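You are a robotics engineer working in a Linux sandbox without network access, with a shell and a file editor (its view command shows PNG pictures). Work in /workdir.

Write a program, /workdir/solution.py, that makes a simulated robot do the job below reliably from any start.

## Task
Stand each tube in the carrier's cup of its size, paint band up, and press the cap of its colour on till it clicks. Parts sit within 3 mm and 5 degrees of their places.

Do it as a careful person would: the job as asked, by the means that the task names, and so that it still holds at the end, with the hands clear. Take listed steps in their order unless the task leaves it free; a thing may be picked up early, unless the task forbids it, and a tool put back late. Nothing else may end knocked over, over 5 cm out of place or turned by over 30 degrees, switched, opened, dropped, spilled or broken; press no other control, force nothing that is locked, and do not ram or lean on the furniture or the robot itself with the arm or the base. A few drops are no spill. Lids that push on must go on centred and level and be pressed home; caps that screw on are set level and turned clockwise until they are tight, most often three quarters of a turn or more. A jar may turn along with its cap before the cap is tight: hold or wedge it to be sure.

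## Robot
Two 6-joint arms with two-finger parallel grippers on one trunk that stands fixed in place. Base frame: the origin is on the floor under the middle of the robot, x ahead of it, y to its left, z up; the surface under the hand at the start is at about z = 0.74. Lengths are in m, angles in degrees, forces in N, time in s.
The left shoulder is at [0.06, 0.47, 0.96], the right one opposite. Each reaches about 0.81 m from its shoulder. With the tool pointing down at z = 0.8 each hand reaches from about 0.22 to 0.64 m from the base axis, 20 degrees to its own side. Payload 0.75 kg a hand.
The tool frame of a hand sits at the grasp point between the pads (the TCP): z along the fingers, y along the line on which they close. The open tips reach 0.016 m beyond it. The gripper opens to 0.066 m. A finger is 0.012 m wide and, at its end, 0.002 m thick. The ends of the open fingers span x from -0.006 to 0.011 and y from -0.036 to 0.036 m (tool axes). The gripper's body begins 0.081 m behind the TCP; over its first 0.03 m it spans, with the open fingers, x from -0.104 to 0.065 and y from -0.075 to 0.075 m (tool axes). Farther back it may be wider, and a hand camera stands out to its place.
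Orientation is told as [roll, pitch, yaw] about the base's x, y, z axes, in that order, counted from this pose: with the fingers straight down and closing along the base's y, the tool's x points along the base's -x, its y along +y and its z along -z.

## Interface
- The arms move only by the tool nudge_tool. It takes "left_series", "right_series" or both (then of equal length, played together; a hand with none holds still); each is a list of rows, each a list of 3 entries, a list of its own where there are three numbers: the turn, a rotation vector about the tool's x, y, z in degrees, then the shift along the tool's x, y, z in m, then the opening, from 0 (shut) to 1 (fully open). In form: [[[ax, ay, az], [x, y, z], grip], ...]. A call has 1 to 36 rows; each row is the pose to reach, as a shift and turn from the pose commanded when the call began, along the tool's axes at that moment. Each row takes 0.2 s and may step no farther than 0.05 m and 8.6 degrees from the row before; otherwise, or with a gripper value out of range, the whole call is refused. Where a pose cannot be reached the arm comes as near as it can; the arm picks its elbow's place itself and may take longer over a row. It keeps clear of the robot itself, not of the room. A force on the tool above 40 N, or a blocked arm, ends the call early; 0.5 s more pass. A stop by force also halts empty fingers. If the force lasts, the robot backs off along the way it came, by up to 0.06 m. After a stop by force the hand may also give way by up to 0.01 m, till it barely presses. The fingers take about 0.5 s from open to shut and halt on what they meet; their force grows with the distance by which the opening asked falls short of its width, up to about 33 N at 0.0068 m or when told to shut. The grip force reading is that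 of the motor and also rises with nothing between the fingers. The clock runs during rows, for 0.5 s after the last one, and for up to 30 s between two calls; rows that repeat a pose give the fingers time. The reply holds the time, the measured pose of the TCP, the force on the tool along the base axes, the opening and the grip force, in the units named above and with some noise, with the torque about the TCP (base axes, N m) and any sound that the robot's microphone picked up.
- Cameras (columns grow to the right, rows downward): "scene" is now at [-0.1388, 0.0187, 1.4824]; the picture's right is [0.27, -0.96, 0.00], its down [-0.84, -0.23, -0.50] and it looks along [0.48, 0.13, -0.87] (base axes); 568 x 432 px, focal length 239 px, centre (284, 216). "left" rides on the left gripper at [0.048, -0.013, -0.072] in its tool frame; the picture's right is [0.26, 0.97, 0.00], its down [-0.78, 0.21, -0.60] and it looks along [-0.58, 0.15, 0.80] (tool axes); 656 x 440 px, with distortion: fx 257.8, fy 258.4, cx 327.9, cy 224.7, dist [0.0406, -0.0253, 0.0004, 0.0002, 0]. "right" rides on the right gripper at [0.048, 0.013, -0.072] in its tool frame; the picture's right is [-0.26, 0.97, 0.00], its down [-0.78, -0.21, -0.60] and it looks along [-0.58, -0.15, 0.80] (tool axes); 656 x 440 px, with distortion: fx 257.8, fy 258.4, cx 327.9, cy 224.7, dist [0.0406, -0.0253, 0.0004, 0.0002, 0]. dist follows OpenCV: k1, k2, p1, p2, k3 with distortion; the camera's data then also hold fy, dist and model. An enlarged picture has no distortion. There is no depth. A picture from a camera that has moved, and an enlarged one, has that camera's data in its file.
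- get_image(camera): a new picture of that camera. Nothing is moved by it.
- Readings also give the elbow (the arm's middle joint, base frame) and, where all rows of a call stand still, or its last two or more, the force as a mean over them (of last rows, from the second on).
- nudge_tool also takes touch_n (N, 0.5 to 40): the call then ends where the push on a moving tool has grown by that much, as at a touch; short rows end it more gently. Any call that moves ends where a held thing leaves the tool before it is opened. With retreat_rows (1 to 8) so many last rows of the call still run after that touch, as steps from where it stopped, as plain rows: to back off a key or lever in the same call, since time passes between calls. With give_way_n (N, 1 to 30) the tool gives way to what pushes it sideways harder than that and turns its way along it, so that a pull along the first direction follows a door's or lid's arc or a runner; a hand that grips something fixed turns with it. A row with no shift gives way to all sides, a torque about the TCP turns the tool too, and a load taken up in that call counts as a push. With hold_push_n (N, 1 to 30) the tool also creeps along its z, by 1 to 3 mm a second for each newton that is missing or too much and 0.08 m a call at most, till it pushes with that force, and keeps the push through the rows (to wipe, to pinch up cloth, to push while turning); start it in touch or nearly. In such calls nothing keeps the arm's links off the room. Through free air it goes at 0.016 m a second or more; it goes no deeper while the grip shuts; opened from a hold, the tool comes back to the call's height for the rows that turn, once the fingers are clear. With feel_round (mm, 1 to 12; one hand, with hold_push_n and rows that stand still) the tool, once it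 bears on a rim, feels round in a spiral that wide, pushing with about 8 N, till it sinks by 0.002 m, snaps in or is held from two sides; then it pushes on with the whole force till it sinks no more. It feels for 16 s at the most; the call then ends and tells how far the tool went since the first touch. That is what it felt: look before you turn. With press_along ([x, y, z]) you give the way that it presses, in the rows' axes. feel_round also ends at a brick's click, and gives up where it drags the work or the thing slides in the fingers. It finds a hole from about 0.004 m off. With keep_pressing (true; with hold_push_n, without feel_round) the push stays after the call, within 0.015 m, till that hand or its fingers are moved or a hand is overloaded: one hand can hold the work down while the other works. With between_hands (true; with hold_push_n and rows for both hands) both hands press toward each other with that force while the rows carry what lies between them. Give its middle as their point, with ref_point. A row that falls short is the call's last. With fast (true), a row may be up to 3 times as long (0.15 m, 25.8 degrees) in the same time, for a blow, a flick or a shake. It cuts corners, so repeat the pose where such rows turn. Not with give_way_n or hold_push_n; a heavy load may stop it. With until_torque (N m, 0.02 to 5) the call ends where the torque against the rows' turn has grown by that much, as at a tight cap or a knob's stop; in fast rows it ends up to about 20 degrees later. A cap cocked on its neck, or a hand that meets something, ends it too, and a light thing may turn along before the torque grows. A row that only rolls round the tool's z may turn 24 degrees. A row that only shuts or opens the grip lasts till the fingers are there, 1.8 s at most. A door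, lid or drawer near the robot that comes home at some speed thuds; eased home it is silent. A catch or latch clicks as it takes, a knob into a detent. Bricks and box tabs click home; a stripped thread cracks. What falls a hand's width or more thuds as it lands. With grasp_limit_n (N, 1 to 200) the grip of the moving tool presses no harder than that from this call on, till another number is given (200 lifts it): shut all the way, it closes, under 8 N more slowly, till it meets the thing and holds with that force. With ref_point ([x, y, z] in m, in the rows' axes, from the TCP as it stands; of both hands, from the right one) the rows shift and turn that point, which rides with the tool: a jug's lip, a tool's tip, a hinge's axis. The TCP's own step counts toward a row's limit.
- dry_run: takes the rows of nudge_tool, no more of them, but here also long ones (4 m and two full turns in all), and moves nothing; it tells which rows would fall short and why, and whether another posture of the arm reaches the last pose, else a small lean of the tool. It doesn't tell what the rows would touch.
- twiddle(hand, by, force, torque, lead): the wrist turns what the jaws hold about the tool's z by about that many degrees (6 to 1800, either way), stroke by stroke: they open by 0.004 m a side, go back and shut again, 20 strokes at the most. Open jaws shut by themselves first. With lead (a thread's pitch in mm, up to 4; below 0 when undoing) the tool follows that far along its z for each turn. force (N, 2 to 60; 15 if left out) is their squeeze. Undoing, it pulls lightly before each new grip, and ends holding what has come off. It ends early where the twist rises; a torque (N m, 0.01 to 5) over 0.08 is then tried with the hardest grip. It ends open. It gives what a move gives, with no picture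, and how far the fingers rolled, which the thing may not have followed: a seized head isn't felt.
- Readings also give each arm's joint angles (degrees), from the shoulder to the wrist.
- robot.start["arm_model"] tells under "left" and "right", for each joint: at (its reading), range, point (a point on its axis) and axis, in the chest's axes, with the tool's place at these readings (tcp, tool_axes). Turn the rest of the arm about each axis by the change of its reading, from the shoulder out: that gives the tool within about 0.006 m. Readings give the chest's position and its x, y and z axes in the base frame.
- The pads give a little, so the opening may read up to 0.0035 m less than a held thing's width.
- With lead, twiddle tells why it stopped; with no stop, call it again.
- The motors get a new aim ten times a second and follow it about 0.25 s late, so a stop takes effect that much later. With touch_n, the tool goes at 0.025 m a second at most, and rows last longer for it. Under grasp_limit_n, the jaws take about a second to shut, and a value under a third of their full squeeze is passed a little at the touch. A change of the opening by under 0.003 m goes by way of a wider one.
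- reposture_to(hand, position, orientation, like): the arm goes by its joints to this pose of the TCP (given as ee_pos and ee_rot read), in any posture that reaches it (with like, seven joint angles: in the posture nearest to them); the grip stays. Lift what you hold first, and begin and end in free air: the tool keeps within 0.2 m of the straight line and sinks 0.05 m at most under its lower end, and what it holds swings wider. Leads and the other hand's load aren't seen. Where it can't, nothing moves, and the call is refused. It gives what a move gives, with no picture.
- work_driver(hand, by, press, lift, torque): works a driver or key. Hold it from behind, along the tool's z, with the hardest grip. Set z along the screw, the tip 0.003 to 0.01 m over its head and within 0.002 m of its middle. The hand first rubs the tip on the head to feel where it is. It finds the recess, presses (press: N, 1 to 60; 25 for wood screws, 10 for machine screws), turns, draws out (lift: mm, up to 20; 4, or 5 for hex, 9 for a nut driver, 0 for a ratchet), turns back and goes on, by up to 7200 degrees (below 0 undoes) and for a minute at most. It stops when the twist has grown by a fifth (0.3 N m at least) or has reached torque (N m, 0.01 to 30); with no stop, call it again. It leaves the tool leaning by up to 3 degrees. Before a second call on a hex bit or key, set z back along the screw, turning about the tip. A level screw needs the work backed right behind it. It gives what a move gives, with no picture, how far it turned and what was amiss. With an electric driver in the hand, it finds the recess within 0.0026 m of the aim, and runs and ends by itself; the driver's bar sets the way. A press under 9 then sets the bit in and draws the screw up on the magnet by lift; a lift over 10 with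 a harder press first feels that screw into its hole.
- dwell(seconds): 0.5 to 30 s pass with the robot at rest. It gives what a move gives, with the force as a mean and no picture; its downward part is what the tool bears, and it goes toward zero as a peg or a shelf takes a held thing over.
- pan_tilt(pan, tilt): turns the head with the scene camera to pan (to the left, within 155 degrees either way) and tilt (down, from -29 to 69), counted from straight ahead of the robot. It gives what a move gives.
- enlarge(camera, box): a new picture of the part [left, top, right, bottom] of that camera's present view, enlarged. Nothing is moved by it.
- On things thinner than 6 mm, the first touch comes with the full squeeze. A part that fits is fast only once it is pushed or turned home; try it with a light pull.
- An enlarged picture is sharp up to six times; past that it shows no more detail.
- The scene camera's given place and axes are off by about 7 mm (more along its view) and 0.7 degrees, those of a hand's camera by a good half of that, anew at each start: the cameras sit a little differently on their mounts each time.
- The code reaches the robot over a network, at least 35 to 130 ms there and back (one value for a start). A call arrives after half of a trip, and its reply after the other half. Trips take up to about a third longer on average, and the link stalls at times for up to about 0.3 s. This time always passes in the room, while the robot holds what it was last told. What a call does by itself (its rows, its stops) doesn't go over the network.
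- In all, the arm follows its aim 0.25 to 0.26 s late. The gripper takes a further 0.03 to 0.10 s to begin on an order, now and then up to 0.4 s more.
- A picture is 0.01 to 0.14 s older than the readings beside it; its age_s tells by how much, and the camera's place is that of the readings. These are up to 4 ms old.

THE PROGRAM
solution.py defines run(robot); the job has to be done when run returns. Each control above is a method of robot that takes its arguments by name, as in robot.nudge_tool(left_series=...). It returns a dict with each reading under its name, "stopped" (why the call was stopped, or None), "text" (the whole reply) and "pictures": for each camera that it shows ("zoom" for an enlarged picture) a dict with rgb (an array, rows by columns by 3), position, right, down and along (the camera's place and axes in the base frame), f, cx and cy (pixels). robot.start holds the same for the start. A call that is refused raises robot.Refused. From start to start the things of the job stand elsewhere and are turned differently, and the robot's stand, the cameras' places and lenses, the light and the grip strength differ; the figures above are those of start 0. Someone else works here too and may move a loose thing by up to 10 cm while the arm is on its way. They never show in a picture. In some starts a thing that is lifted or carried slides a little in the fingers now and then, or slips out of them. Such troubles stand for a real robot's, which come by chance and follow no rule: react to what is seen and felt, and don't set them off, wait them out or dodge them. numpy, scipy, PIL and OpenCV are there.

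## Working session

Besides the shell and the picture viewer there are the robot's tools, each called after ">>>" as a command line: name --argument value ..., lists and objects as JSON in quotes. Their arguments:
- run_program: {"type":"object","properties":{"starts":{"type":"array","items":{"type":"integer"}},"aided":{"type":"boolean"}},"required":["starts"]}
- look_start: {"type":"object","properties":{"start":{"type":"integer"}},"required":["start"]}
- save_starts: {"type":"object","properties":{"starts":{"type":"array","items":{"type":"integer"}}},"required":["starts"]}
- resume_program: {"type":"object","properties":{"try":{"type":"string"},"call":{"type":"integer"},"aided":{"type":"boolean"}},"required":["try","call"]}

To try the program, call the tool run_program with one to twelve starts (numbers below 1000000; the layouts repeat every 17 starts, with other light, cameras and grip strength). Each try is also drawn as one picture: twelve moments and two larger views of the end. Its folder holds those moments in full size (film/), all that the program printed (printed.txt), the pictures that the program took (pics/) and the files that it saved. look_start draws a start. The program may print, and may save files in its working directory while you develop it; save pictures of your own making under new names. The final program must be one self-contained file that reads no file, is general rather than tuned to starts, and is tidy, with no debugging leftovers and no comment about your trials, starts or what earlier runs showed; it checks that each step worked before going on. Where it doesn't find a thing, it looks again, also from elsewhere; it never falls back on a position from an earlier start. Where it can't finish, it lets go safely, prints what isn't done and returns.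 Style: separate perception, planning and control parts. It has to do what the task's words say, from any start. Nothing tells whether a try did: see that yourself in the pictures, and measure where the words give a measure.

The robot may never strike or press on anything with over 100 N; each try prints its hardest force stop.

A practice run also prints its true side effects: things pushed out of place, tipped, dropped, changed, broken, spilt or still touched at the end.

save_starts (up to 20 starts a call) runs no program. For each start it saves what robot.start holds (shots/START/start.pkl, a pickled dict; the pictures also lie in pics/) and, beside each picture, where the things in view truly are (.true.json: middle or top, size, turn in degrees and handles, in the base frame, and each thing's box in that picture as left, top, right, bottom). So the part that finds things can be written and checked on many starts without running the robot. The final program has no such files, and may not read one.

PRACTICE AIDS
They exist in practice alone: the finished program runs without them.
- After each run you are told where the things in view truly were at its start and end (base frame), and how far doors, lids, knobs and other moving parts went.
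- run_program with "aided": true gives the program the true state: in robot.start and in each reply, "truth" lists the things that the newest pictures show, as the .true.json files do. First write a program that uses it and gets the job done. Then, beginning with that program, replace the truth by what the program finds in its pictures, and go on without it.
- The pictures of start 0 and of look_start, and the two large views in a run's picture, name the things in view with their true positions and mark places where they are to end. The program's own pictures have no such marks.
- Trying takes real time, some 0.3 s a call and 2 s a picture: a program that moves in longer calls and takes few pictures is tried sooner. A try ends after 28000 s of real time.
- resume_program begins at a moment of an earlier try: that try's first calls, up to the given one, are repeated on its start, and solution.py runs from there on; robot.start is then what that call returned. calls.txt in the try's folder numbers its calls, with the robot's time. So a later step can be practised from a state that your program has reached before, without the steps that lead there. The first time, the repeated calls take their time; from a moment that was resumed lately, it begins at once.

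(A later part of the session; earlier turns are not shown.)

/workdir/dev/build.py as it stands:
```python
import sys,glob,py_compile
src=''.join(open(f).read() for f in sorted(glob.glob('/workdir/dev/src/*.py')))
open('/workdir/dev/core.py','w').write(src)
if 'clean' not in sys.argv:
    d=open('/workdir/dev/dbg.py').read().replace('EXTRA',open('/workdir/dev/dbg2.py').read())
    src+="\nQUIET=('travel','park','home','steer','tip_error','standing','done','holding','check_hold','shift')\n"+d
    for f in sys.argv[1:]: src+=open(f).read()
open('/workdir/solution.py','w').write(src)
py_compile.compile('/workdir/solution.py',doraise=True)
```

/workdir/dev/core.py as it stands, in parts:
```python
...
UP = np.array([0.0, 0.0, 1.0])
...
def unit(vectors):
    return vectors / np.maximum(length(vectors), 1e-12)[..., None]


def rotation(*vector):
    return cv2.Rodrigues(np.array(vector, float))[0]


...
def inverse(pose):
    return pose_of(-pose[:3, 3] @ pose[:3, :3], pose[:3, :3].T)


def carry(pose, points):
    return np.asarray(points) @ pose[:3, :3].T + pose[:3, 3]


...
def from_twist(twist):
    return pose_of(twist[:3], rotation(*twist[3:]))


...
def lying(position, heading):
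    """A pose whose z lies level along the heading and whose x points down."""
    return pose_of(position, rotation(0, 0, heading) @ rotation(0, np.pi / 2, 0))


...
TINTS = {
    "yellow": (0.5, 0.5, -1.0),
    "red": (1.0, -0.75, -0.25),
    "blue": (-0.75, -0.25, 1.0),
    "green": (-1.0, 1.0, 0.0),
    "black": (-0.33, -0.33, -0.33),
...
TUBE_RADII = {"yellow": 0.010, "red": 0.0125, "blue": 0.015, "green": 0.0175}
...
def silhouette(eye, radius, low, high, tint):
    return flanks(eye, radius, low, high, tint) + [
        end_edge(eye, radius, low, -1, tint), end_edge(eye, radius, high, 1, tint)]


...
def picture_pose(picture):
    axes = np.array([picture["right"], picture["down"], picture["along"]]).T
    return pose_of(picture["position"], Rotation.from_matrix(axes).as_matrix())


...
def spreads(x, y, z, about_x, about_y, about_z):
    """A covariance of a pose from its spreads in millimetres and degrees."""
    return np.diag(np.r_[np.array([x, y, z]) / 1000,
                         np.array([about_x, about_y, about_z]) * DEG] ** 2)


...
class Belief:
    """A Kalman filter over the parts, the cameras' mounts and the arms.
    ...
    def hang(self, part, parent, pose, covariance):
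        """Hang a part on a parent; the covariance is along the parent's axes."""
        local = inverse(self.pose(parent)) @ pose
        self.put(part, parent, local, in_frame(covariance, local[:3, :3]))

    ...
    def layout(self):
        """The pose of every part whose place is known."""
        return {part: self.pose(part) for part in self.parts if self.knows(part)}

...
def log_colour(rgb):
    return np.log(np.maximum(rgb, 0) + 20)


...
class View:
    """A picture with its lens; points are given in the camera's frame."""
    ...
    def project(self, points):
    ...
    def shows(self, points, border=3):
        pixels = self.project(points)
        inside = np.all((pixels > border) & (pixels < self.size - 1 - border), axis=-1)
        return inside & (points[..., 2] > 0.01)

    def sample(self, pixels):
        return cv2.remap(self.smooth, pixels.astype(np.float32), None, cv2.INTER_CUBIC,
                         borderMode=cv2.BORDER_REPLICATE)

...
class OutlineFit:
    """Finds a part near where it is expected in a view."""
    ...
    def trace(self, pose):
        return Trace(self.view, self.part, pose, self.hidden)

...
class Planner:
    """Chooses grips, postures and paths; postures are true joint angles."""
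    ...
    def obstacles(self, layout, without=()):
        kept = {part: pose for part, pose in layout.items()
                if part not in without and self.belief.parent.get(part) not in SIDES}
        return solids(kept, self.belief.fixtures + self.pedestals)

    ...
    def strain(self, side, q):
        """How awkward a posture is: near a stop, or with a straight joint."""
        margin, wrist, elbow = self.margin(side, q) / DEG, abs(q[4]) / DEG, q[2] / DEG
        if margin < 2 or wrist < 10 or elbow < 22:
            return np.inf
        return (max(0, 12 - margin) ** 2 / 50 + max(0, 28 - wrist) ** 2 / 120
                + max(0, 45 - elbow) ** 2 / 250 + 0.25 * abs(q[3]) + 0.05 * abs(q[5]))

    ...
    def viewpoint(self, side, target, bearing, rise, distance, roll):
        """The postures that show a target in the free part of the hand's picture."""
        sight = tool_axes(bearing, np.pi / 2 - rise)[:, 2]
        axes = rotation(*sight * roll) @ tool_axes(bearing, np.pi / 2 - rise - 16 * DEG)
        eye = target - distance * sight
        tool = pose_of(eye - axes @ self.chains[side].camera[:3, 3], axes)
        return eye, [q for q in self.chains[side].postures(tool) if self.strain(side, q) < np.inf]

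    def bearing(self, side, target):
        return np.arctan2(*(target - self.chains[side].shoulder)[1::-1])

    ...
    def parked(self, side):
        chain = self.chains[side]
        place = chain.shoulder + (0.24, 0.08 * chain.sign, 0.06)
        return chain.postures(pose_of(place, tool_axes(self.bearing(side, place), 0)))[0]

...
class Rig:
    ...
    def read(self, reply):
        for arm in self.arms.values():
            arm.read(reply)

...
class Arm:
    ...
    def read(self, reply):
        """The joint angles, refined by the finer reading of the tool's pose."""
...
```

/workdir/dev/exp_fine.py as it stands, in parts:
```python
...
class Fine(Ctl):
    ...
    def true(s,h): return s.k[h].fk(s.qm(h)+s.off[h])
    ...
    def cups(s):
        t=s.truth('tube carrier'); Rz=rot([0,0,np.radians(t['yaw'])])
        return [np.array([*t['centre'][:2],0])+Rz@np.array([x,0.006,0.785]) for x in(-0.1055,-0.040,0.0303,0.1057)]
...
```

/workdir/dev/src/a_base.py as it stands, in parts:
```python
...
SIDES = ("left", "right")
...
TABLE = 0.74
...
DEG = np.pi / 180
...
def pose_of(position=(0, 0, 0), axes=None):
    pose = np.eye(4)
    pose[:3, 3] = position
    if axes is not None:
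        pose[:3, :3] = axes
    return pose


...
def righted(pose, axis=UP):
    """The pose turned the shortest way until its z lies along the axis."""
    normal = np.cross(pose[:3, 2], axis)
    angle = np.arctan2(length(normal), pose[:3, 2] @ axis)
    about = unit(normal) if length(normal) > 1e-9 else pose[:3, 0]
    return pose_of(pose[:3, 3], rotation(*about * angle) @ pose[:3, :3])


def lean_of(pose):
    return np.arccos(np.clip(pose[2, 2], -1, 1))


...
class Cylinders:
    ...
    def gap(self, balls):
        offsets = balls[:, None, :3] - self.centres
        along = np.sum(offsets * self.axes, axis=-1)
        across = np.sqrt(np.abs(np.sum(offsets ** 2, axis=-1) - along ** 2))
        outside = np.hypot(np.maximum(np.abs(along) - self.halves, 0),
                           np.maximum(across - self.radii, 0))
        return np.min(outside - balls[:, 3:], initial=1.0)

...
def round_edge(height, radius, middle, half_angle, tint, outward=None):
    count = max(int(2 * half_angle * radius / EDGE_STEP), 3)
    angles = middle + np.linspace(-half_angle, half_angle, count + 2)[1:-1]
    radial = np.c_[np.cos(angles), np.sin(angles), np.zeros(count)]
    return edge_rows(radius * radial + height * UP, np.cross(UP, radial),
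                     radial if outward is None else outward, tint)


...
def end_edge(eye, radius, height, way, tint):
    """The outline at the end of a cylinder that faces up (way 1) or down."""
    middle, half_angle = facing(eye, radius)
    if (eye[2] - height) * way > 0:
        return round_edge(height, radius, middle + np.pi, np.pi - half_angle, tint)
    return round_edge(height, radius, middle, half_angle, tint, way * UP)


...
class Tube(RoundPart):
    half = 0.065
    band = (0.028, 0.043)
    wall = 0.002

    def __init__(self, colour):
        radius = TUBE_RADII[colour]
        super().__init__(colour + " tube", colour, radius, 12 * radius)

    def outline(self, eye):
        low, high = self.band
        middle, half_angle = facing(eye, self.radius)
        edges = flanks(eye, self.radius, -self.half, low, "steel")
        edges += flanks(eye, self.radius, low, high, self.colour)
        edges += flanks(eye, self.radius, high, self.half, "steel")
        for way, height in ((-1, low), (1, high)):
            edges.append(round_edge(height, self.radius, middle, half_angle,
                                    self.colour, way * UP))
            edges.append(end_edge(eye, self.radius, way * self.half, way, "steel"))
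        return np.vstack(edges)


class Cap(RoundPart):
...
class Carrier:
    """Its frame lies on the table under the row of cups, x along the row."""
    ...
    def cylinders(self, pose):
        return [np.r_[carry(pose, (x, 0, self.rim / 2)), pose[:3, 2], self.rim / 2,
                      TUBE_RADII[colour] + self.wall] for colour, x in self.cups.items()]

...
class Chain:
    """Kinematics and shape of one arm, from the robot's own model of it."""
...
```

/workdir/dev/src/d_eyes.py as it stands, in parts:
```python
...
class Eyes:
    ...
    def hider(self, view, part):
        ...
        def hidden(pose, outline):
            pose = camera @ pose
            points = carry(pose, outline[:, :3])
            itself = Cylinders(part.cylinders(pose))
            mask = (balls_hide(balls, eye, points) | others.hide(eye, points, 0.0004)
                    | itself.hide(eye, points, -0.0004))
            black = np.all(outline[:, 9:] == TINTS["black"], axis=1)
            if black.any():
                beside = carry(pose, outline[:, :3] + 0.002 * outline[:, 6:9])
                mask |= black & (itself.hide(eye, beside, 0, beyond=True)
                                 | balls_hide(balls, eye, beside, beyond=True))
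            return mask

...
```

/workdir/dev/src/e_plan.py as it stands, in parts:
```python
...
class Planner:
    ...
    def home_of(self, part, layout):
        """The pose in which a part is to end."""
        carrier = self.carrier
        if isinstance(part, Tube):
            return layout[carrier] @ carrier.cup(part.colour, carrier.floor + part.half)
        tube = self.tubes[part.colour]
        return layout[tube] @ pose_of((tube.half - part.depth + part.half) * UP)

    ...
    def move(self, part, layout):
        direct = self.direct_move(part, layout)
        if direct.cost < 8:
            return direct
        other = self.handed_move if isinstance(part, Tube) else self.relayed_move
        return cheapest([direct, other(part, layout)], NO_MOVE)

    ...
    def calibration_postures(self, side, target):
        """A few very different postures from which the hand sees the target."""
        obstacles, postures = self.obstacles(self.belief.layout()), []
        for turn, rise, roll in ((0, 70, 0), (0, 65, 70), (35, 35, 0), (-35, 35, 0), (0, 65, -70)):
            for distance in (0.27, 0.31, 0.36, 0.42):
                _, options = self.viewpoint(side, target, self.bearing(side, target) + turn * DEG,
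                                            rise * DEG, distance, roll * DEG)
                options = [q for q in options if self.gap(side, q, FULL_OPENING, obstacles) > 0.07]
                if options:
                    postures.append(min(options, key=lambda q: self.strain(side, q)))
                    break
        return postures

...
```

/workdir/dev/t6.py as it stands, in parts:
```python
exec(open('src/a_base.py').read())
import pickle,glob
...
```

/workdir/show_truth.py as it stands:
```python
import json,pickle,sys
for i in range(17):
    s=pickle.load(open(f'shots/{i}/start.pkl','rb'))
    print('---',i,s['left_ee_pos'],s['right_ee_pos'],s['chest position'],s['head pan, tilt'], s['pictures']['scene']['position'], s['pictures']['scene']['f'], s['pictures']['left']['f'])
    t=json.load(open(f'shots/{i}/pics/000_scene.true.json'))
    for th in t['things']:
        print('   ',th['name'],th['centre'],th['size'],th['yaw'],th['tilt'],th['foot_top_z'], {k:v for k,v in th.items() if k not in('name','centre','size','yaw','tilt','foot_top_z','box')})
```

```bash
cd /workdir/runs/013_start0; cat out.txt | head -70; ls pics ov; cat calls.txt | head -40
```

```text
0 [0s cpu 1] survey
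   search carrier True [398.9   57.68 740.01] err [ 1.9  -2.01  0.01] tilt 0/0.1
     12 scene carrier found n 368 share 0.98 sur 1.5 innov [-0.36  0.01 -0.01] err [ 4.98 -1.7   0.02] tilt 0/0.1
   search yellow cap True [ 337.73 -131.53  750.49] err [ 2.73 -2.53  0.49] tilt 0/0.0
     13 scene yellow cap found n 60 share 0.77 sur 0.2 innov [ 0.15 -0.08 -0.09] err [ 2.65 -2.56  0.48] tilt 0/0.1
   search red cap True [ 386.48 -332.22  750.48] err [ 3.48 -4.22  0.48] tilt 0/0.0
     15 scene red cap found n 67 share 0.88 sur 0.3 innov [ 0.31 -0.2  -0.44] err [ 3.7  -4.47  0.46] tilt 0/0.0
   search blue cap True [285.65 -57.51 750.49] err [ 2.65 -3.51  0.49] tilt 0/0.0
     12 scene blue cap found n 76 share 0.96 sur 0.1 innov [ 0.05  0.01 -0.09] err [ 2.61 -3.52  0.48] tilt 0/0.0
   search green cap True [540.04 -70.05 750.49] err [ 7.04 -3.05  0.49] tilt 0/0.0
     12 scene green cap found n 83 share 0.96 sur 0.2 innov [ 0.1   0.03 -0.13] err [ 7.17 -3.08  0.49] tilt 0/0.1
   search yellow tube True [362.41 403.86 742.05] err [ 22.41  11.86 -23.95] tilt 90/88.5
     18 scene yellow tube found n 188 share 0.78 sur 0.5 innov [-0.44 -0.37  0.66] err [ 21.99  11.42 -23.15] tilt 90/88.4
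   search red tube True [339.49 263.18 766.72] err [-0.51 -0.82 -3.28] tilt 90/90.0
     16 scene red tube found n 204 share 0.72 sur 0.3 innov [-0.03  0.    0.1 ] err [-0.73 -0.95 -2.87] tilt 90/90.1
   search blue tube False  
   search green tube False  
     27 scene carrier found n 368 share 0.92 sur 1.7 innov [0.7  0.43 0.57] err [ 5.39 -1.71  0.12] tilt 0/0.1
     28 scene yellow cap found n 60 share 0.77 sur 1.2 innov [-0.21 -0.15 -0.09] err [ 2.67 -2.33  0.48] tilt 0/0.1
     29 scene red cap found n 67 share 0.63 sur 1.5 innov [ 0.57 -0.44 -1.83] err [ 2.27 -4.27  0.44] tilt 0/0.0
     27 scene blue cap found n 76 share 0.97 sur 0.7 innov [ 0.    0.14 -0.1 ] err [ 2.94 -2.97  0.47] tilt 0/0.0
     27 scene green cap found n 83 share 0.95 sur 0.4 innov [ 0.11  0.06 -0.16] err [ 7.04 -4.03  0.48] tilt 0/0.1
     30 scene yellow tube found n 188 share 0.76 sur 3.3 innov [-1.23 -1.24  3.26] err [ 25.69   9.59 -20.25] tilt 90/87.8
     31 scene red tube found n 204 share 0.72 sur 1.1 innov [ 0.55  0.4  -0.77] err [ 4.09 -0.91 -3.54] tilt 90/90.2
   search blue tube True [350.12 455.89 772.55] err [10.12 -0.11 -0.45] tilt 90/89.7
     30 scene blue tube found n 220 share 0.73 sur 0.2 innov [ 0.04  0.09 -0.13] err [10.15 -0.05 -0.52] tilt 90/89.7
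   search green tube False  
     38 scene carrier found n 369 share 0.94 sur 2.2 innov [ 0.43 -0.1  -0.1 ] err [ 5.92 -2.33  0.13] tilt 0/0.2
     39 scene yellow cap found n 60 share 0.72 sur 0.4 innov [ 0.29 -0.14 -0.16] err [ 2.77 -2.85  0.48] tilt 0/0.1
     40 scene red cap found n 67 share 0.70 sur 0.3 innov [ 0.66 -0.32 -0.38] err [ 1.98 -4.51  0.45] tilt 0/0.0
     38 scene blue cap found n 76 share 0.95 sur 1.0 innov [ 0.25 -0.05 -0.11] err [ 3.3  -2.76  0.45] tilt 0/0.0
     38 scene green cap found n 83 share 0.99 sur 0.8 innov [0.17 0.03 0.01] err [ 6.36 -3.65  0.46] tilt 0/0.2
     41 scene yellow tube found n 188 share 0.76 sur 2.0 innov [-1.01 -0.48  0.83] err [ 23.14   9.6  -18.66] tilt 90/87.5
     42 scene red tube found n 204 share 0.68 sur 1.6 innov [ 1.15  0.51 -1.9 ] err [ 3.64  0.29 -4.55] tilt 90/90.2
     43 scene blue tube found n 220 share 0.73 sur 3.4 innov [ 2.35  2.02 -4.3 ] err [11.02  2.79 -4.15] tilt 90/89.4
   search green tube False  
45 [34s cpu 10] note_rack
45 [34s cpu 10] calibrate left
   left off [0. 0. 0. 0. 0. 0.] sd [0.7 0.8 0.8 1.5 1.5 2.5] flex [0. 0. 0. 0. 0. 0.]
      mount [0. 0. 0. 0. 0. 0.] sd [4.  4.  4.  0.4 0.4 0.4]
   right off [0. 0. 0. 0. 0. 0.] sd [0.7 0.8 0.8 1.5 1.5 2.5] flex [0. 0. 0. 0. 0. 0.]
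      mount [0. 0. 0. 0. 0. 0.] sd [4.  4.  4.  0.4 0.4 0.4]
45 [34s cpu 10] calibrate right
   left off [0. 0. 0. 0. 0. 0.] sd [0.7 0.8 0.8 1.5 1.5 2.5] flex [0. 0. 0. 0. 0. 0.]
      mount [0. 0. 0. 0. 0. 0.] sd [4.  4.  4.  0.4 0.4 0.4]
   right off [0. 0. 0. 0. 0. 0.] sd [0.7 0.8 0.8 1.5 1.5 2.5] flex [0. 0. 0. 0. 0. 0.]
      mount [0. 0. 0. 0. 0. 0.] sd [4.  4.  4.  0.4 0.4 0.4]
end 45 calls 34 s
   left off [0. 0. 0. 0. 0. 0.] sd [0.7 0.8 0.8 1.5 1.5 2.5] flex [0. 0. 0. 0. 0. 0.]
      mount [0. 0. 0. 0. 0. 0.] sd [4.  4.  4.  0.4 0.4 0.4]
   right off [0. 0. 0. 0. 0. 0.] sd [0.7 0.8 0.8 1.5 1.5 2.5] flex [0. 0. 0. 0. 0. 0.]
      mount [0. 0. 0. 0. 0. 0.] sd [4.  4.  4.  0.4 0.4 0.4]
ov:
012_scene.jpg
013_scene.jpg
015_scene.jpg
016_scene.jpg
018_scene.jpg
027_scene.jpg
028_scene.jpg
029_scene.jpg
030_scene.jpg
031_scene.jpg
038_scene.jpg
039_scene.jpg
040_scene.jpg
041_scene.jpg
042_scene.jpg
043_scene.jpg

pics:
000_left.json
000_left.png
000_right.json
000_right.png
000_scene.json
000_scene.png
012_scene.json
012_scene.png
013_zoom.json
013_zoom.png
014_zoom.json
014_zoom.png
015_zoom.json
015_zoom.png
016_zoom.json
016_zoom.png
017_zoom.json
017_zoom.png
018_zoom.json
018_zoom.png
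019_zoom.json
019_zoom.png
020_zoom.json
020_zoom.png
021_zoom.json
021_zoom.png
022_zoom.json
022_zoom.png
024_zoom.json
024_zoom.png
025_zoom.json
025_zoom.png
028_scene.json
028_scene.png
029_zoom.json
029_zoom.png
030_zoom.json
030_zoom.png
031_zoom.json
031_zoom.png
032_zoom.json
032_zoom.png
033_zoom.json
033_zoom.png
034_zoom.json
034_zoom.png
035_zoom.json
035_zoom.png
036_zoom.json
036_zoom.png
040_scene.json
040_scene.png
041_zoom.json
041_zoom.png
042_zoom.json
042_zoom.png
043_zoom.json
043_zoom.png
044_zoom.json
044_zoom.png
045_zoom.json
045_zoom.png
046_zoom.json
046_zoom.png
047_zoom.json
047_zoom.png
048_zoom.json
048_zoom.png
049_zoom.json
049_zoom.png
1 1.3 s reposture_to
2 2.5 s reposture_to
3 3.7 s reposture_to
4 5.0 s reposture_to
5 6.2 s reposture_to
6 7.4 s reposture_to
7 8.7 s reposture_to
8 10.0 s pan_tilt
9 11.4 s dwell
10 11.6 s get_image
11 11.7 s enlarge
12 11.9 s enlarge
13 12.9 s enlarge
14 13.2 s enlarge
15 13.5 s enlarge
16 13.7 s enlarge
17 14.3 s enlarge
18 15.0 s enlarge
19 15.6 s enlarge
20 17.1 s enlarge
21 17.6 s enlarge
22 18.6 s enlarge
23 20.4 s pan_tilt
24 21.8 s dwell
25 21.9 s get_image
26 22.1 s enlarge
27 22.2 s enlarge
28 22.4 s enlarge
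29 22.6 s enlarge
30 22.8 s enlarge
31 23.0 s enlarge
32 23.5 s enlarge
33 24.5 s enlarge
34 26.6 s pan_tilt
35 28.0 s dwell
36 28.2 s get_image
37 28.3 s enlarge
38 28.5 s enlarge
39 28.6 s enlarge
40 28.8 s enlarge
```

```bash
cd /workdir; python3 show_truth.py | head -14; cat shots/0/pics/000_scene.true.json | head -c 2500; ls runs/012_start0/pics | head -80
```

```text
--- 0 [0.3636, 0.2068, 1.0282] [0.2796, -0.0716, 1.0808] [0.0, -0.0001, 0.9598] [15.4, 60.1] [-0.1388  0.0187  1.4824] 239.1 257.8
    tube carrier [0.391, 0.06, 0.763] [0.29, 0.084, 0.046] -93.0 0 [0.74, 0.786] {}
    yellow banded tube [0.34, 0.392, 0.766] [0.02, 0.02, 0.13] -90.0 90 [0.756, 0.776] {}
    red banded tube [0.34, 0.264, 0.77] [0.025, 0.025, 0.13] -90.0 90 [0.757, 0.782] {}
    blue banded tube [0.34, 0.456, 0.773] [0.03, 0.03, 0.13] -90.0 90 [0.758, 0.788] {}
    green banded tube [0.34, 0.328, 0.777] [0.035, 0.035, 0.13] -90.0 90 [0.759, 0.794] {}
    end cap [0.335, -0.129, 0.75] [0.026, 0.026, 0.021] 92.0 0 [0.74, 0.761] {}
    end cap [0.383, -0.328, 0.75] [0.031, 0.031, 0.021] 136.0 0 [0.74, 0.761] {}
    end cap [0.283, -0.054, 0.75] [0.036, 0.036, 0.021] -11.0 0 [0.74, 0.761] {}
    end cap [0.533, -0.067, 0.75] [0.041, 0.041, 0.021] 142.0 0 [0.74, 0.761] {}
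--- 1 [0.3618, 0.2087, 0.9995] [0.3327, -0.1157, 0.9909] [0.0, 0.0, 0.96] [-1.9, 39.8] [-0.1156 -0.003   1.5114] 214.0 257.8
    tube carrier [0.524, 0.045, 0.763] [0.29, 0.084, 0.046] 9.0 0 [0.74, 0.786] {}
    yellow banded tube [0.49, 0.392, 0.766] [0.02, 0.02, 0.13] -90.0 90 [0.756, 0.776] {}
    red banded tube [0.49, 0.264, 0.77] [0.025, 0.025, 0.13] -90.0 90 [0.757, 0.782] {}
{"time_s": 0.0, "things": [{"name": "tube carrier", "centre": [0.391, 0.06, 0.763], "size": [0.29, 0.084, 0.046], "yaw": -93.0, "tilt": 0, "foot_top_z": [0.74, 0.786], "box": [272, 176, 352, 215]}, {"name": "yellow banded tube", "centre": [0.34, 0.392, 0.766], "size": [0.02, 0.02, 0.13], "yaw": -90.0, "tilt": 90, "foot_top_z": [0.756, 0.776], "box": [214, 169, 232, 199]}, {"name": "red banded tube", "centre": [0.34, 0.264, 0.77], "size": [0.025, 0.025, 0.13], "yaw": -90.0, "tilt": 90, "foot_top_z": [0.757, 0.782], "box": [246, 175, 264, 206]}, {"name": "blue banded tube", "centre": [0.34, 0.456, 0.773], "size": [0.03, 0.03, 0.13], "yaw": -90.0, "tilt": 90, "foot_top_z": [0.758, 0.788], "box": [195, 163, 218, 195]}, {"name": "green banded tube", "centre": [0.34, 0.328, 0.777], "size": [0.035, 0.035, 0.13], "yaw": -90.0, "tilt": 90, "foot_top_z": [0.759, 0.794], "box": [227, 169, 249, 202]}, {"name": "end cap", "centre": [0.335, -0.129, 0.75], "size": [0.026, 0.026, 0.021], "yaw": 92.0, "tilt": 0, "foot_top_z": [0.74, 0.761], "box": [357, 214, 366, 223]}, {"name": "end cap", "centre": [0.383, -0.328, 0.75], "size": [0.031, 0.031, 0.021], "yaw": 136.0, "tilt": 0, "foot_top_z": [0.74, 0.761], "box": [415, 214, 427, 225]}, {"name": "end cap", "centre": [0.283, -0.054, 0.75], "size": [0.036, 0.036, 0.021], "yaw": -11.0, "tilt": 0, "foot_top_z": [0.74, 0.761], "box": [333, 220, 344, 232]}, {"name":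 "end cap", "centre": [0.533, -0.067, 0.75], "size": [0.041, 0.041, 0.021], "yaw": 142.0, "tilt": 0, "foot_top_z": [0.74, 0.761], "box": [345, 167, 357, 178]}]}000_left.json
000_left.png
000_right.json
000_right.png
000_scene.json
000_scene.png
002_scene.json
002_scene.png
144_zoom.json
144_zoom.png
145_left.json
145_left.png
148_zoom.json
148_zoom.png
149_left.json
149_left.png
156_zoom.json
156_zoom.png
157_left.json
157_left.png
162_zoom.json
162_zoom.png
163_left.json
163_left.png
170_zoom.json
170_zoom.png
171_left.json
171_left.png
182_zoom.json
182_zoom.png
183_left.json
183_left.png
188_zoom.json
188_zoom.png
189_left.json
189_left.png
190_scene.json
190_scene.png
```

View /workdir/runs/013_start0/ov/016_scene.jpg

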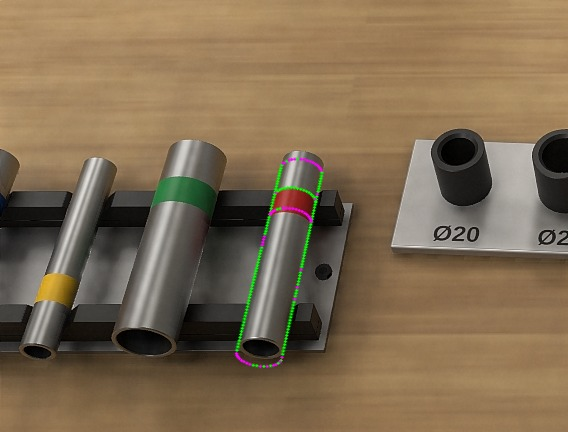

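View /workdir/runs/013_start0/ov/012_scene.jpg

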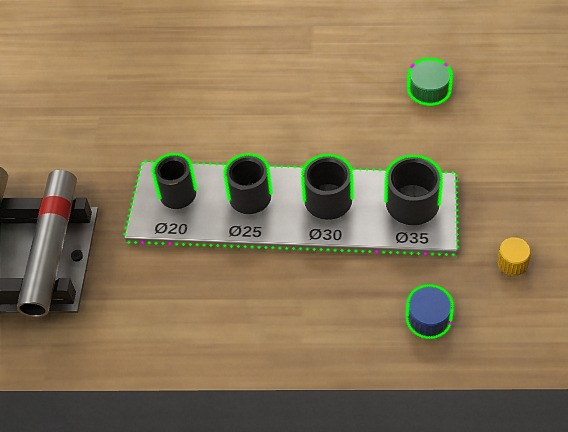

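```bash
cd /workdir/dev; cat > t7.py <<'E'
import json,sys,glob
from core import *
from PIL import Image
def load(p):
    m=json.load(open(p+'.json')); m['rgb']=np.array(Image.open(p+'.png').convert('RGB')); return m
truth={'yellow':(0.34,0.392,0.766),'red':(0.34,0.264,0.7695),'blue':(0.34,0.456,0.773),'green':(0.34,0.328,0.7765)}
for f in sorted(glob.glob('/workdir/runs/013_start0/pics/0[12]*_zoom.json')):
    m=load(f[:-5]); v=View('scene',m); C=inverse(picture_pose(m))
    for c,p in truth.items():
        r=TUBE_RADII[c]
        pts=np.array(p)+np.outer(np.linspace(-0.085,0.085,341),(1,0,0))
        eye=picture_pose(m)[:3,3]; d=unit((eye-p)*(0,1,1))
        pts=pts+r*d
        if not v.shows(carry(C,pts)).all() or m['f']<700: continue
        print(f[-14:],c,m['f'])
E
python3 t7.py; cat /workdir/runs/013_start0/pics/018_zoom.json
```

```text
/014_zoom.json red 1012.6
/016_zoom.json yellow 1434.5
/016_zoom.json red 1434.5
/016_zoom.json blue 1434.5
/016_zoom.json green 1434.5
/018_zoom.json yellow 1429.5
/018_zoom.json red 1429.5
/018_zoom.json green 1429.5
/020_zoom.json yellow 1429.5
/020_zoom.json red 1429.5
/020_zoom.json blue 1429.5
/020_zoom.json green 1429.5
/021_zoom.json yellow 1434.5
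/021_zoom.json red 1434.5
/021_zoom.json green 1434.5
/022_zoom.json yellow 1429.5
/022_zoom.json blue 1429.5
/022_zoom.json green 1429.5
/024_zoom.json yellow 1358.0
/024_zoom.json blue 1358.0
/024_zoom.json green 1358.0
/025_zoom.json yellow 1434.5
/025_zoom.json red 1434.5
/025_zoom.json blue 1434.5
/025_zoom.json green 1434.5
{"position": [-0.1247, 0.0001, 1.4958], "right": [0.0005, -1.0, 0.0], "down": [-0.766, -0.0004, -0.6429], "along": [0.6429, 0.0004, -0.766], "f": 1429.5, "cx": 717.5, "cy": 54.6, "age_s": 0.025}
```

```bash
cd /workdir/dev; cat > t7.py <<'E'
import json,sys,glob
from core import *
from PIL import Image
def load(p):
    m=json.load(open(p+'.json')); m['rgb']=np.array(Image.open(p+'.png').convert('RGB')); return m
truth={'yellow':(0.34,0.392,0.766),'red':(0.34,0.264,0.7695),'blue':(0.34,0.456,0.773),'green':(0.34,0.328,0.7765)}
class Bare(Tube):
    def outline(self,eye): return np.vstack(silhouette(eye,self.radius,-self.half,self.half,'steel'))
for n in (16,20,25):
    m=load('/workdir/runs/013_start0/pics/%03d_zoom'%n); v=View('scene',m); C=inverse(picture_pose(m))
    img=np.ascontiguousarray(m['rgb'][:,:,::-1]); img=cv2.resize(img,None,fx=2,fy=2,interpolation=cv2.INTER_CUBIC)
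    for c,p in truth.items():
        r=TUBE_RADII[c]; part=Bare(c)
        P=lying(np.array(p)+(0.003,-0.001,0),np.pi if c=='yellow' else 0)
        fit=OutlineFit(v,part,lambda pose,o: np.zeros(len(o),bool))
        s=fit.fit(C@P,spreads(2,3,3,.3,.3,0))
        pose=s.pose@from_twist(np.linalg.lstsq(s.weights.T@s.weights+np.eye(6)*1e5,s.weights.T@s.residual,rcond=None)[0])
        tr=fit.trace(pose)
        for q in tr.pixels: cv2.circle(img,tuple(int(x) for x in (q*2+.5)*16),14,(0,255,0),-1,cv2.LINE_AA,4)
        eye=inverse(pose)[:3,3]; d=unit(eye*(1,1,0))
        zs=np.linspace(-0.06,0.06,1201)
        out=[]
        for a in (-0.7,0,0.7):
            pts=np.outer(zs,UP)+r*(rotation(0,0,a)@d)
            col=v.sample(v.project(carry(pose,pts))[None])[0]
            t=log_colour(col)@np.array(TINTS[c]); 
            base=np.median(t); top=np.percentile(t,95); i=np.where(t>(base+top)/2)[0]
            out.append((zs[i[0]]*1000,zs[i[-1]]*1000))
        print(n,c,round(s.share,2),np.round(out,1).tolist())
    cv2.imwrite('/workdir/v/t7_%d.png'%n,img)
E
python3 t7.py
```

```text
16 yellow 0.84 [[19.3, 36.6], [19.3, 36.8], [19.3, 36.9]]
16 red 0.93 [[19.6, 37.3], [19.6, 37.2], [19.6, 37.2]]
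16 blue 0.89 [[19.4, 37.2], [19.5, 37.0], [19.4, 36.8]]
16 green 0.88 [[19.6, 37.1], [19.5, 37.0], [19.7, 37.0]]
20 yellow 0.85 [[19.3, 36.7], [19.3, 36.7], [19.3, 36.8]]
20 red 0.93 [[19.6, 37.2], [19.6, 37.2], [19.6, 37.1]]
20 blue 0.88 [[19.5, 37.2], [19.5, 37.1], [19.4, 36.9]]
20 green 0.88 [[19.6, 37.1], [19.6, 37.1], [19.7, 37.0]]
25 yellow 0.85 [[19.4, 36.8], [19.3, 36.8], [19.4, 36.9]]
25 red 0.92 [[19.6, 37.3], [19.6, 37.3], [19.6, 37.2]]
25 blue 0.85 [[19.4, 37.1], [19.4, 37.0], [19.3, 36.8]]
25 green 0.87 [[19.6, 37.1], [19.6, 37.0], [19.7, 37.0]]
```

View /workdir/v/t7_20.png

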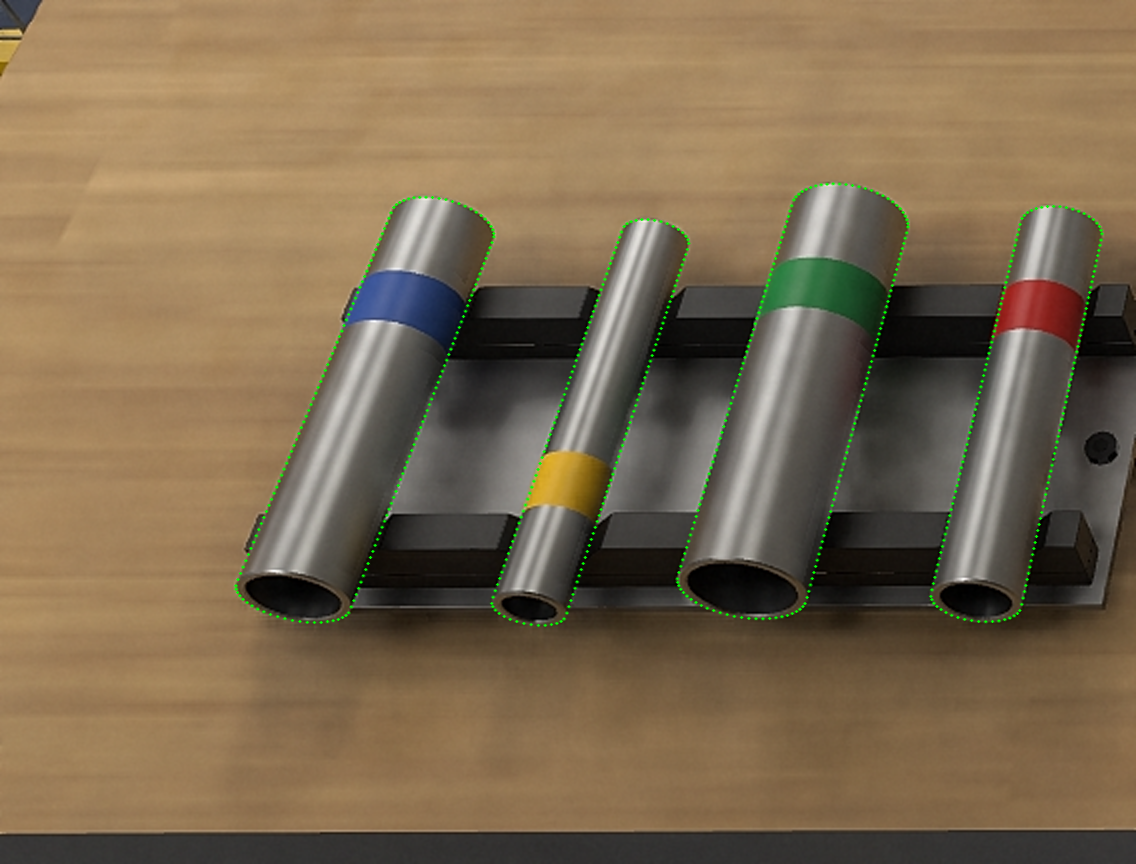

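```bash
cd /workdir/dev; python3 - <<'E'
import re
p='src/a_base.py'; s=open(p).read()
s=s.replace("band = (0.028, 0.043)\n    wall = 0.002\n","band = (0.0195, 0.037)\n")
s=s.replace("return round_edge(height, radius, middle, half_angle, tint, way * UP)","""edge = round_edge(height, radius, middle, half_angle, tint)
    edge[:, 6:9] = way * UP if eye[2] * way < height * way + 0 else edge[:, 6:9]
    return edge""") if False else s
open(p,'w').write(s)
p='src/d_eyes.py'; s=open(p).read()
s=s.replace("""                beside = carry(pose, outline[:, :3] + 0.002 * outline[:, 6:9])
""","""                beside = carry(pose, outline[:, :3] + 0.002 * outline[:, 6:9])
""")
open(p,'w').write(s)
E
cat > off.py <<'E'
"""offline helpers: a belief from the truth of a saved start"""
import pickle,json,time
from core import *
np.set_printoptions(precision=2, suppress=True, linewidth=200)
def setup(i):
    start=pickle.load(open(f'/workdir/shots/{i}/start.pkl','rb'))
    things=json.load(open(f'/workdir/shots/{i}/pics/000_scene.true.json'))['things']
    carrier=Carrier(); tubes={c:Tube(c) for c in TUBE_RADII}; caps={c:Cap(c) for c in TUBE_RADII}
    parts=[carrier,*caps.values(),*tubes.values()]
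    b=Belief({s:Chain(s,start) for s in SIDES},parts)
    for s in SIDES: b.joints[s]=np.delete(start[s+'_joint angles'],2)*DEG
    for t in things:
        c=np.array(t['centre'],float)
        if t['name']=='tube carrier':
            R=rotation(0,0,t['yaw']*DEG); b.hang(carrier,None,pose_of(np.r_[c[:2],TABLE]+R@(0,0.006,0),R),spreads(1,1,1,1,1,1))
        elif t['name']=='end cap':
            col={26:'yellow',31:'red',36:'blue',41:'green'}[int(round(t['size'][0]*1000))]
            b.hang(caps[col],None,pose_of(c),spreads(1,1,1,1,1,1))
        elif 'banded' in t['name']:
            col=t['name'].split()[0]
            b.hang(tubes[col],None,lying(c,np.pi if col=='yellow' else 0),spreads(1,1,1,1,1,1))
    pl=Planner(b,carrier,tubes,caps)
    for tube in tubes.values():
        pose=b.pose(tube); across=unit(np.cross(pose[:3,2],UP))
        for along in (-0.04,0.04):
            centre=carry(pose,along*UP); b.fixtures.append(np.r_[centre[:2],TABLE+0.018,across,0.04,0.009])
    for s in SIDES: b.joints[s]=pl.parked(s)
    return b,pl
E
python3 build.py; cat > t8.py <<'E'
from off import *
b,pl=setup(0)
for side in SIDES:
    print(side,'parked',pl.parked(side)/DEG,pl.strain(side,pl.parked(side)),pl.gap(side,pl.parked(side),0.066,pl.obstacles(b.layout())))
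    target=np.array([0.37,0.2 if side=='left' else -0.05,0.76])
    for turn, rise, roll in ((0, 70, 0), (0, 65, 70), (35, 35, 0), (-35, 35, 0), (0, 65, -70)):
        for d in (0.27,0.36):
            eye,o=pl.viewpoint(side,target,pl.bearing(side,target)+turn*DEG,rise*DEG,d,roll*DEG)
            print(turn,rise,roll,d,eye,[(q/DEG,pl.gap(side,q,0.066,pl.obstacles(b.layout()))) for q in o])
E
python3 t8.py
```

```text
left parked [-18.43 -19.49 117.72  -0.    81.77   0.  ] 5.837674877414585e-19 0.05979999999999995
0 70 0 0.27 [0.3  0.26 1.01] [(array([ 38.99,   3.86, 107.9 ,   0.16,  64.24,  -2.12]), np.float64(0.05979999999999995))]
0 70 0 0.36 [0.28 0.28 1.1 ] [(array([ 38.8 ,  -5.67, 102.52,   0.16,  79.15,  -2.27]), np.float64(0.05979999999999995))]
0 65 70 0.27 [0.28 0.27 1.  ] [(array([ 55.15,  -5.09, 123.71, -25.81,  49.15, -37.61]), np.float64(0.05979999999999995)), (array([ 55.15,  -5.09, 123.71, 154.19, -49.15, 142.39]), np.float64(0.05979999999999995))]
0 65 70 0.36 [0.26 0.3  1.09] [(array([ 57.2 , -17.65, 119.57, -21.86,  65.22, -43.52]), np.float64(0.05979999999999995)), (array([ 57.2 , -17.65, 119.57, 158.14, -65.22, 136.48]), np.float64(0.05979999999999995))]
35 35 0 0.27 [0.15 0.22 0.91] [(array([ 77.89,  -5.47, 142.65, -57.27,  45.3 , 114.71]), np.float64(0.05979999999999995)), (array([ 77.89,  -5.47, 142.65, 122.73, -45.3 , -65.29]), np.float64(0.05979999999999995))]
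35 35 0 0.36 [0.08 0.23 0.97] [(array([ 96.21, -15.91, 140.19, -44.38,  64.13, 113.33]), np.float64(0.05979999999999995)), (array([ 96.21, -15.91, 140.19, 135.62, -64.13, -66.67]), np.float64(0.05979999999999995))]
-35 35 0 0.27 [0.32 0.41 0.91] [(array([   2.43,   -1.42,  137.79,   55.97,   46.76, -114.68]), np.float64(0.05979999999999995)), (array([   2.43,   -1.42,  137.79, -124.03,  -46.76,   65.32]), np.float64(0.05979999999999995))]
-35 35 0 0.36 [0.3  0.49 0.97] [(array([ -14.1 ,  -10.96,  135.48,   44.46,   63.96, -113.5 ]), np.float64(0.05979999999999995)), (array([ -14.1 ,  -10.96,  135.48, -135.54,  -63.96,   66.5 ]), np.float64(0.05979999999999995))]
0 65 -70 0.27 [0.28 0.27 1.  ] [(array([ 24.07,  -7.4 , 128.5 ,  27.33,  48.05,  33.17]), np.float64(0.05979999999999995)), (array([  24.07,   -7.4 ,  128.5 , -152.67,  -48.05, -146.83]), np.float64(0.05979999999999995))]
0 65 -70 0.36 [0.26 0.3  1.09] [(array([ 21.43, -20.74, 124.21,  22.82,  65.07,  39.44]), np.float64(0.05979999999999995)), (array([  21.43,  -20.74,  124.21, -157.18,  -65.07, -140.56]), np.float64(0.05979999999999995))]
right parked [-18.43 -19.49 117.71   0.    81.78   0.  ] 1.3913683477437258e-18 0.05979999999999995
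0 70 0 0.27 [ 0.32 -0.12  1.01] [(array([52.02, 23.89, 78.75,  0.11, 73.36, -1.59]), np.float64(0.05979999999999995))]
0 70 0 0.36 [ 0.3  -0.15  1.1 ] [(array([51.91, 15.58, 75.16,  0.12, 85.26, -1.68]), np.float64(0.05979999999999995))]
0 65 70 0.27 [ 0.3  -0.14  1.  ] [(array([ 41.48,  10.93, 105.28,  24.51,  50.58,  41.07]), np.float64(0.05979999999999995)), (array([  41.48,   10.93,  105.28, -155.49,  -50.58, -138.93]), np.float64(0.05979999999999995))]
0 65 70 0.36 [ 0.28 -0.17  1.09] [(array([ 40.17,  -0.81, 103.99,  21.48,  63.05,  45.77]), np.float64(0.05979999999999995)), (array([  40.17,   -0.81,  103.99, -158.52,  -63.05, -134.23]), np.float64(0.05979999999999995))]
35 35 0 0.27 [ 0.36 -0.27  0.91] [(array([  26.19,   12.78,  117.78,   54.3 ,   43.37, -101.38]), np.float64(0.05979999999999995)), (array([  26.19,   12.78,  117.78, -125.7 ,  -43.37,   78.62]), np.float64(0.05979999999999995))]
35 35 0 0.36 [ 0.36 -0.34  0.97] [(array([  14.59,    2.37,  120.17,   47.11,   55.64, -101.01]), np.float64(0.05979999999999995)), (array([  14.59,    2.37,  120.17, -132.89,  -55.64,   78.99]), np.float64(0.05979999999999995))]
-35 35 0 0.27 [ 0.16 -0.12  0.91] [(array([ 78.9 ,   9.45, 122.83, -56.25,  41.12, 102.18]), np.float64(0.05979999999999995)), (array([ 78.9 ,   9.45, 122.83, 123.75, -41.12, -77.82]), np.float64(0.05979999999999995))]
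-35 35 0 0.36 [ 0.09 -0.14  0.97] [(array([ 91.22,  -1.76, 125.3 , -47.83,  54.14, 100.98]), np.float64(0.05979999999999995)), (array([ 91.22,  -1.76, 125.3 , 132.17, -54.14, -79.02]), np.float64(0.05979999999999995))]
0 65 -70 0.27 [ 0.3  -0.14  1.  ] [(array([ 63.81,  13.49,  99.45, -23.02,  52.89, -44.72]), np.float64(0.05979999999999995)), (array([ 63.81,  13.49,  99.45, 156.98, -52.89, 135.28]), np.float64(0.05979999999999995))]
0 65 -70 0.36 [ 0.28 -0.17  1.09] [(array([ 64.87,   2.35,  98.17, -20.5 ,  64.8 , -48.98]), np.float64(0.05979999999999995)), (array([ 64.87,   2.35,  98.17, 159.5 , -64.8 , 131.02]), np.float64(0.05979999999999995))]
```

```bash
cd /workdir/dev; python3 - <<'E'
p='src/a_base.py'; s=open(p).read()
s=s.replace("""        return [np.r_[carry(pose, (x, 0, self.rim / 2)), pose[:3, 2], self.rim / 2,
                      TUBE_RADII[colour] + self.wall] for colour, x in self.cups.items()]""",
"""        half = (self.rim - self.floor) / 2
        return [np.r_[carry(pose, (x, 0, self.floor + half)), pose[:3, 2], half,
                      TUBE_RADII[colour] + self.wall] for colour, x in self.cups.items()]""")
s=s.replace('''def lean_of(pose):''','''def turned_like(pose, like):
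    """The pose turned about its z to match another as nearly as it can."""
    return righted(pose_of(pose[:3, 3], like[:3, :3]), pose[:3, 2])


def lean_of(pose):''')
s=s.replace("""    band = (0.0195, 0.037)
""","""    band = (0.0195, 0.037)
    depth = 0.037
""")
open(p,'w').write(s)
p='src/e_plan.py'; s=open(p).read()
s=s.replace("obstacles) > 0.07]","obstacles) > 0.055]")
open(p,'w').write(s)
E
python3 build.py; cat > t9.py <<'E'
from off import *
import sys
def desc(pl,st):
    if st is None or st.cost==np.inf: return 'none'
    T=pl.chains[st.side].pose(st.q)
    return '%s c%.1f lean %.0f q %s'%(st.side[0],st.cost,np.arccos(-T[2,2])/DEG,np.round(st.q/DEG).astype(int))
for i in map(int,sys.argv[1:]):
    b,pl=setup(i); t=time.time()
    order=pl.order(list(TUBE_RADII)); print('== layout',i,order,round(time.time()-t,1),'s')
    for mode in ('each','tubes first'):
        lay=b.layout(); tot=0
        seq=[p for c in order for p in (pl.tubes[c],pl.caps[c])] if mode=='each' else [pl.tubes[c] for c in order]+[pl.caps[c] for c in order]
        for part in seq:
            t=time.time(); m=pl.move(part,lay); tot+=m.cost
            if mode=='each' or isinstance(part,Cap): print('  ',mode[:4],'%-12s'%part.name,'%.1f'%m.cost,'|',desc(pl,m.pick),'|',desc(pl,m.place),'|',desc(pl,m.relay) if m.relay else '',round(time.time()-t,1))
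            lay[part]=pl.home_of(part,lay)
        print('  total',mode,round(tot,1))
E
python3 t9.py 0 2 4
```

```text
== layout 0 ['red', 'yellow', 'blue', 'green'] 22.9 s
   each red tube     2.0 | l c2.0 lean 18 q [ 30  33 104  10  59  23] | l c0.1 lean 72 q [ 50  33 128   9 -53  -3] |  0.2
   each red cap      0.3 | r c0.3 lean 30 q [  16   40   97   14   71 -161] | r c0.0 lean 30 q [60 49 51 -2 49  3] |  0.5
   each yellow tube  3.7 | l c2.3 lean 0 q [  17   15  138    0   27 -163] | l c0.3 lean 90 q [ 55  45 131  32 -86  -2] |  0.1
   each yellow cap   0.3 | l c0.1 lean 30 q [66 59 57 -6 34 10] | l c0.2 lean 30 q [ 36  13 114  29  28 -50] |  0.7
   each blue tube    2.1 | l c1.5 lean 18 q [  2  26 118   1  55   2] | l c0.6 lean 72 q [ 73  56  72 -76  79 126] |  0.2
   each blue cap     0.3 | r c0.3 lean 30 q [ 68  58  58 -15  90 152] | r c0.0 lean 30 q [56 35 77  1 38 -2] |  1.1
   each green tube   1.9 | l c1.1 lean 18 q [ 21  28 111   8  58  16] | l c0.8 lean 72 q [ 74  57  70  94 -65 -57] |  0.2
   each green cap    0.1 | r c0.0 lean 30 q [41 51 73 -1 26  1] | r c0.0 lean 30 q [53 24 96 -6 30 11] |  0.4
  total each 10.7
   tube red cap      0.4 | r c0.3 lean 30 q [  16   40   97   14   71 -161] | r c0.1 lean 30 q [ 56  51  48  13  53 -26] |  0.7
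   tube yellow cap   1.2 | l c1.0 lean 30 q [ 71  64  45 -26  50  54] | l c0.2 lean 30 q [ 36  13 114  29  28 -50] |  0.7
   tube blue cap     0.4 | r c0.3 lean 30 q [ 68  58  58 -15  90 152] | r c0.1 lean 30 q [ 54  36  76  10  39 -19] |  1.0
   tube green cap    0.1 | r c0.0 lean 30 q [41 51 73 -1 26  1] | r c0.0 lean 30 q [53 24 96 -6 30 11] |  0.4
  total tubes first 11.6
== layout 2 ['yellow', 'red', 'blue', 'green'] 10.8 s
   each yellow tube  5.8 | l c3.5 lean 10 q [  30   14  141  -17   17 -135] | l c1.8 lean 80 q [ 38  66  57   5 -23  -4] |  0.1
   each yellow cap   5.2 | l c4.0 lean 55 q [ 59  66  54  72  26 -89] | l c0.4 lean 55 q [ 35  59  43  22  24 -27] |  0.5
   each red tube     2.4 | l c2.0 lean 18 q [35 36 97 12 62 28] | l c0.4 lean 72 q [ 36  56  72 -48 -27  38] |  0.1
   each red cap      0.7 | l c0.3 lean 40 q [ 70  56  67 -44  28  64] | l c0.1 lean 40 q [ 40  53  49   6  39 -10] |  0.6
   each blue tube    1.6 | l c1.5 lean 18 q [ 10  26 117   4  55   7] | l c0.1 lean 72 q [ 45  48  91  -2 -30   1] |  0.2
   each blue cap     0.3 | r c0.3 lean 30 q [ 26  26 129 -20  53 163] | r c0.0 lean 30 q [46 48 53 -2 49  3] |  0.5
   each green tube   1.2 | l c1.1 lean 18 q [ 28  31 106  10  59  22] | l c0.1 lean 72 q [ 53  42 103  11 -38  -7] |  0.2
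   each green cap    0.3 | r c0.3 lean 30 q [  24   40   97   12   71 -163] | r c0.0 lean 30 q [50 36 76  3 38 -6] |  0.6
  total each 17.5
   tube yellow cap   8.4 | l c4.0 lean 55 q [ 59  66  54  72  26 -89] | l c3.6 lean 55 q [ 32  63  37  37  34 -46] |  3.9
   tube red cap      1.9 | l c0.6 lean 48 q [ 74  58  67 -65  34  93] | l c0.8 lean 48 q [ 32  58  42  42  50 -63] |  0.6
   tube blue cap     0.5 | r c0.3 lean 30 q [ 26  26 129 -20  53 163] | r c0.2 lean 30 q [ 50  51  48 -16  54  32] |  0.5
   tube green cap    0.3 | r c0.3 lean 30 q [  24   40   97   12   71 -163] | r c0.0 lean 30 q [50 36 76  3 38 -6] |  0.6
  total tubes first 22.1
== layout 4 ['green', 'blue', 'red', 'yellow'] 8.3 s
   each green tube   8.7 | l c0.9 lean 0 q [33 34 98  0 49 33] | r c2.8 lean 72 q [ 34  68  47  79 -23 -70] |  0.1
   each green cap    3.2 | r c2.0 lean 55 q [ 55  39 120   7 -34  -3] | r c0.4 lean 55 q [28 60 43  5 23 -6] |  0.5
   each blue tube    6.5 | l c1.2 lean 0 q [ 17  27 112   0  41  17] | r c0.3 lean 72 q [ 35  53  79  49 -32 -36] |  0.2
   each blue cap     0.4 | r c0.2 lean 30 q [  8  54  66 -11  88 161] | r c0.2 lean 30 q [28 53 43  1 53 -3] |  0.5
   each red tube     6.7 | l c1.4 lean 0 q [40 40 87  0 53 40] | r c0.3 lean 72 q [ 36  44 100  39 -41 -23] |  0.3
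   each red cap      0.3 | r c0.3 lean 30 q [ 54  40  95 -13  72 161] | r c0.0 lean 30 q [27 36 76  2 38 -4] |  0.6
   each yellow tube  6.9 | l c1.9 lean 10 q [  27   30  109   -8   32 -147] | r c0.0 lean 72 q [ 26  36 119  -5 -47   2] |  0.2
   each yellow cap   0.0 | r c0.0 lean 30 q [ 7 53 70  3 28 -5] | r c0.0 lean 30 q [27 25 96  3 30 -5] |  0.4
  total each 32.8
   tube green cap    4.8 | r c2.0 lean 55 q [ 55  39 120   7 -34  -3] | r c2.0 lean 55 q [ 31  61  41 -21  25  25] |  0.6
   tube blue cap     0.4 | r c0.2 lean 30 q [  8  54  66 -11  88 161] | r c0.2 lean 30 q [28 53 43  1 53 -3] |  0.5
   tube red cap      0.3 | r c0.3 lean 30 q [ 54  40  95 -13  72 161] | r c0.0 lean 30 q [27 36 76  2 38 -4] |  0.6
   tube yellow cap   0.0 | r c0.0 lean 30 q [ 7 53 70  3 28 -5] | r c0.0 lean 30 q [27 25 96  3 30 -5] |  0.4
  total tubes first 34.4
```

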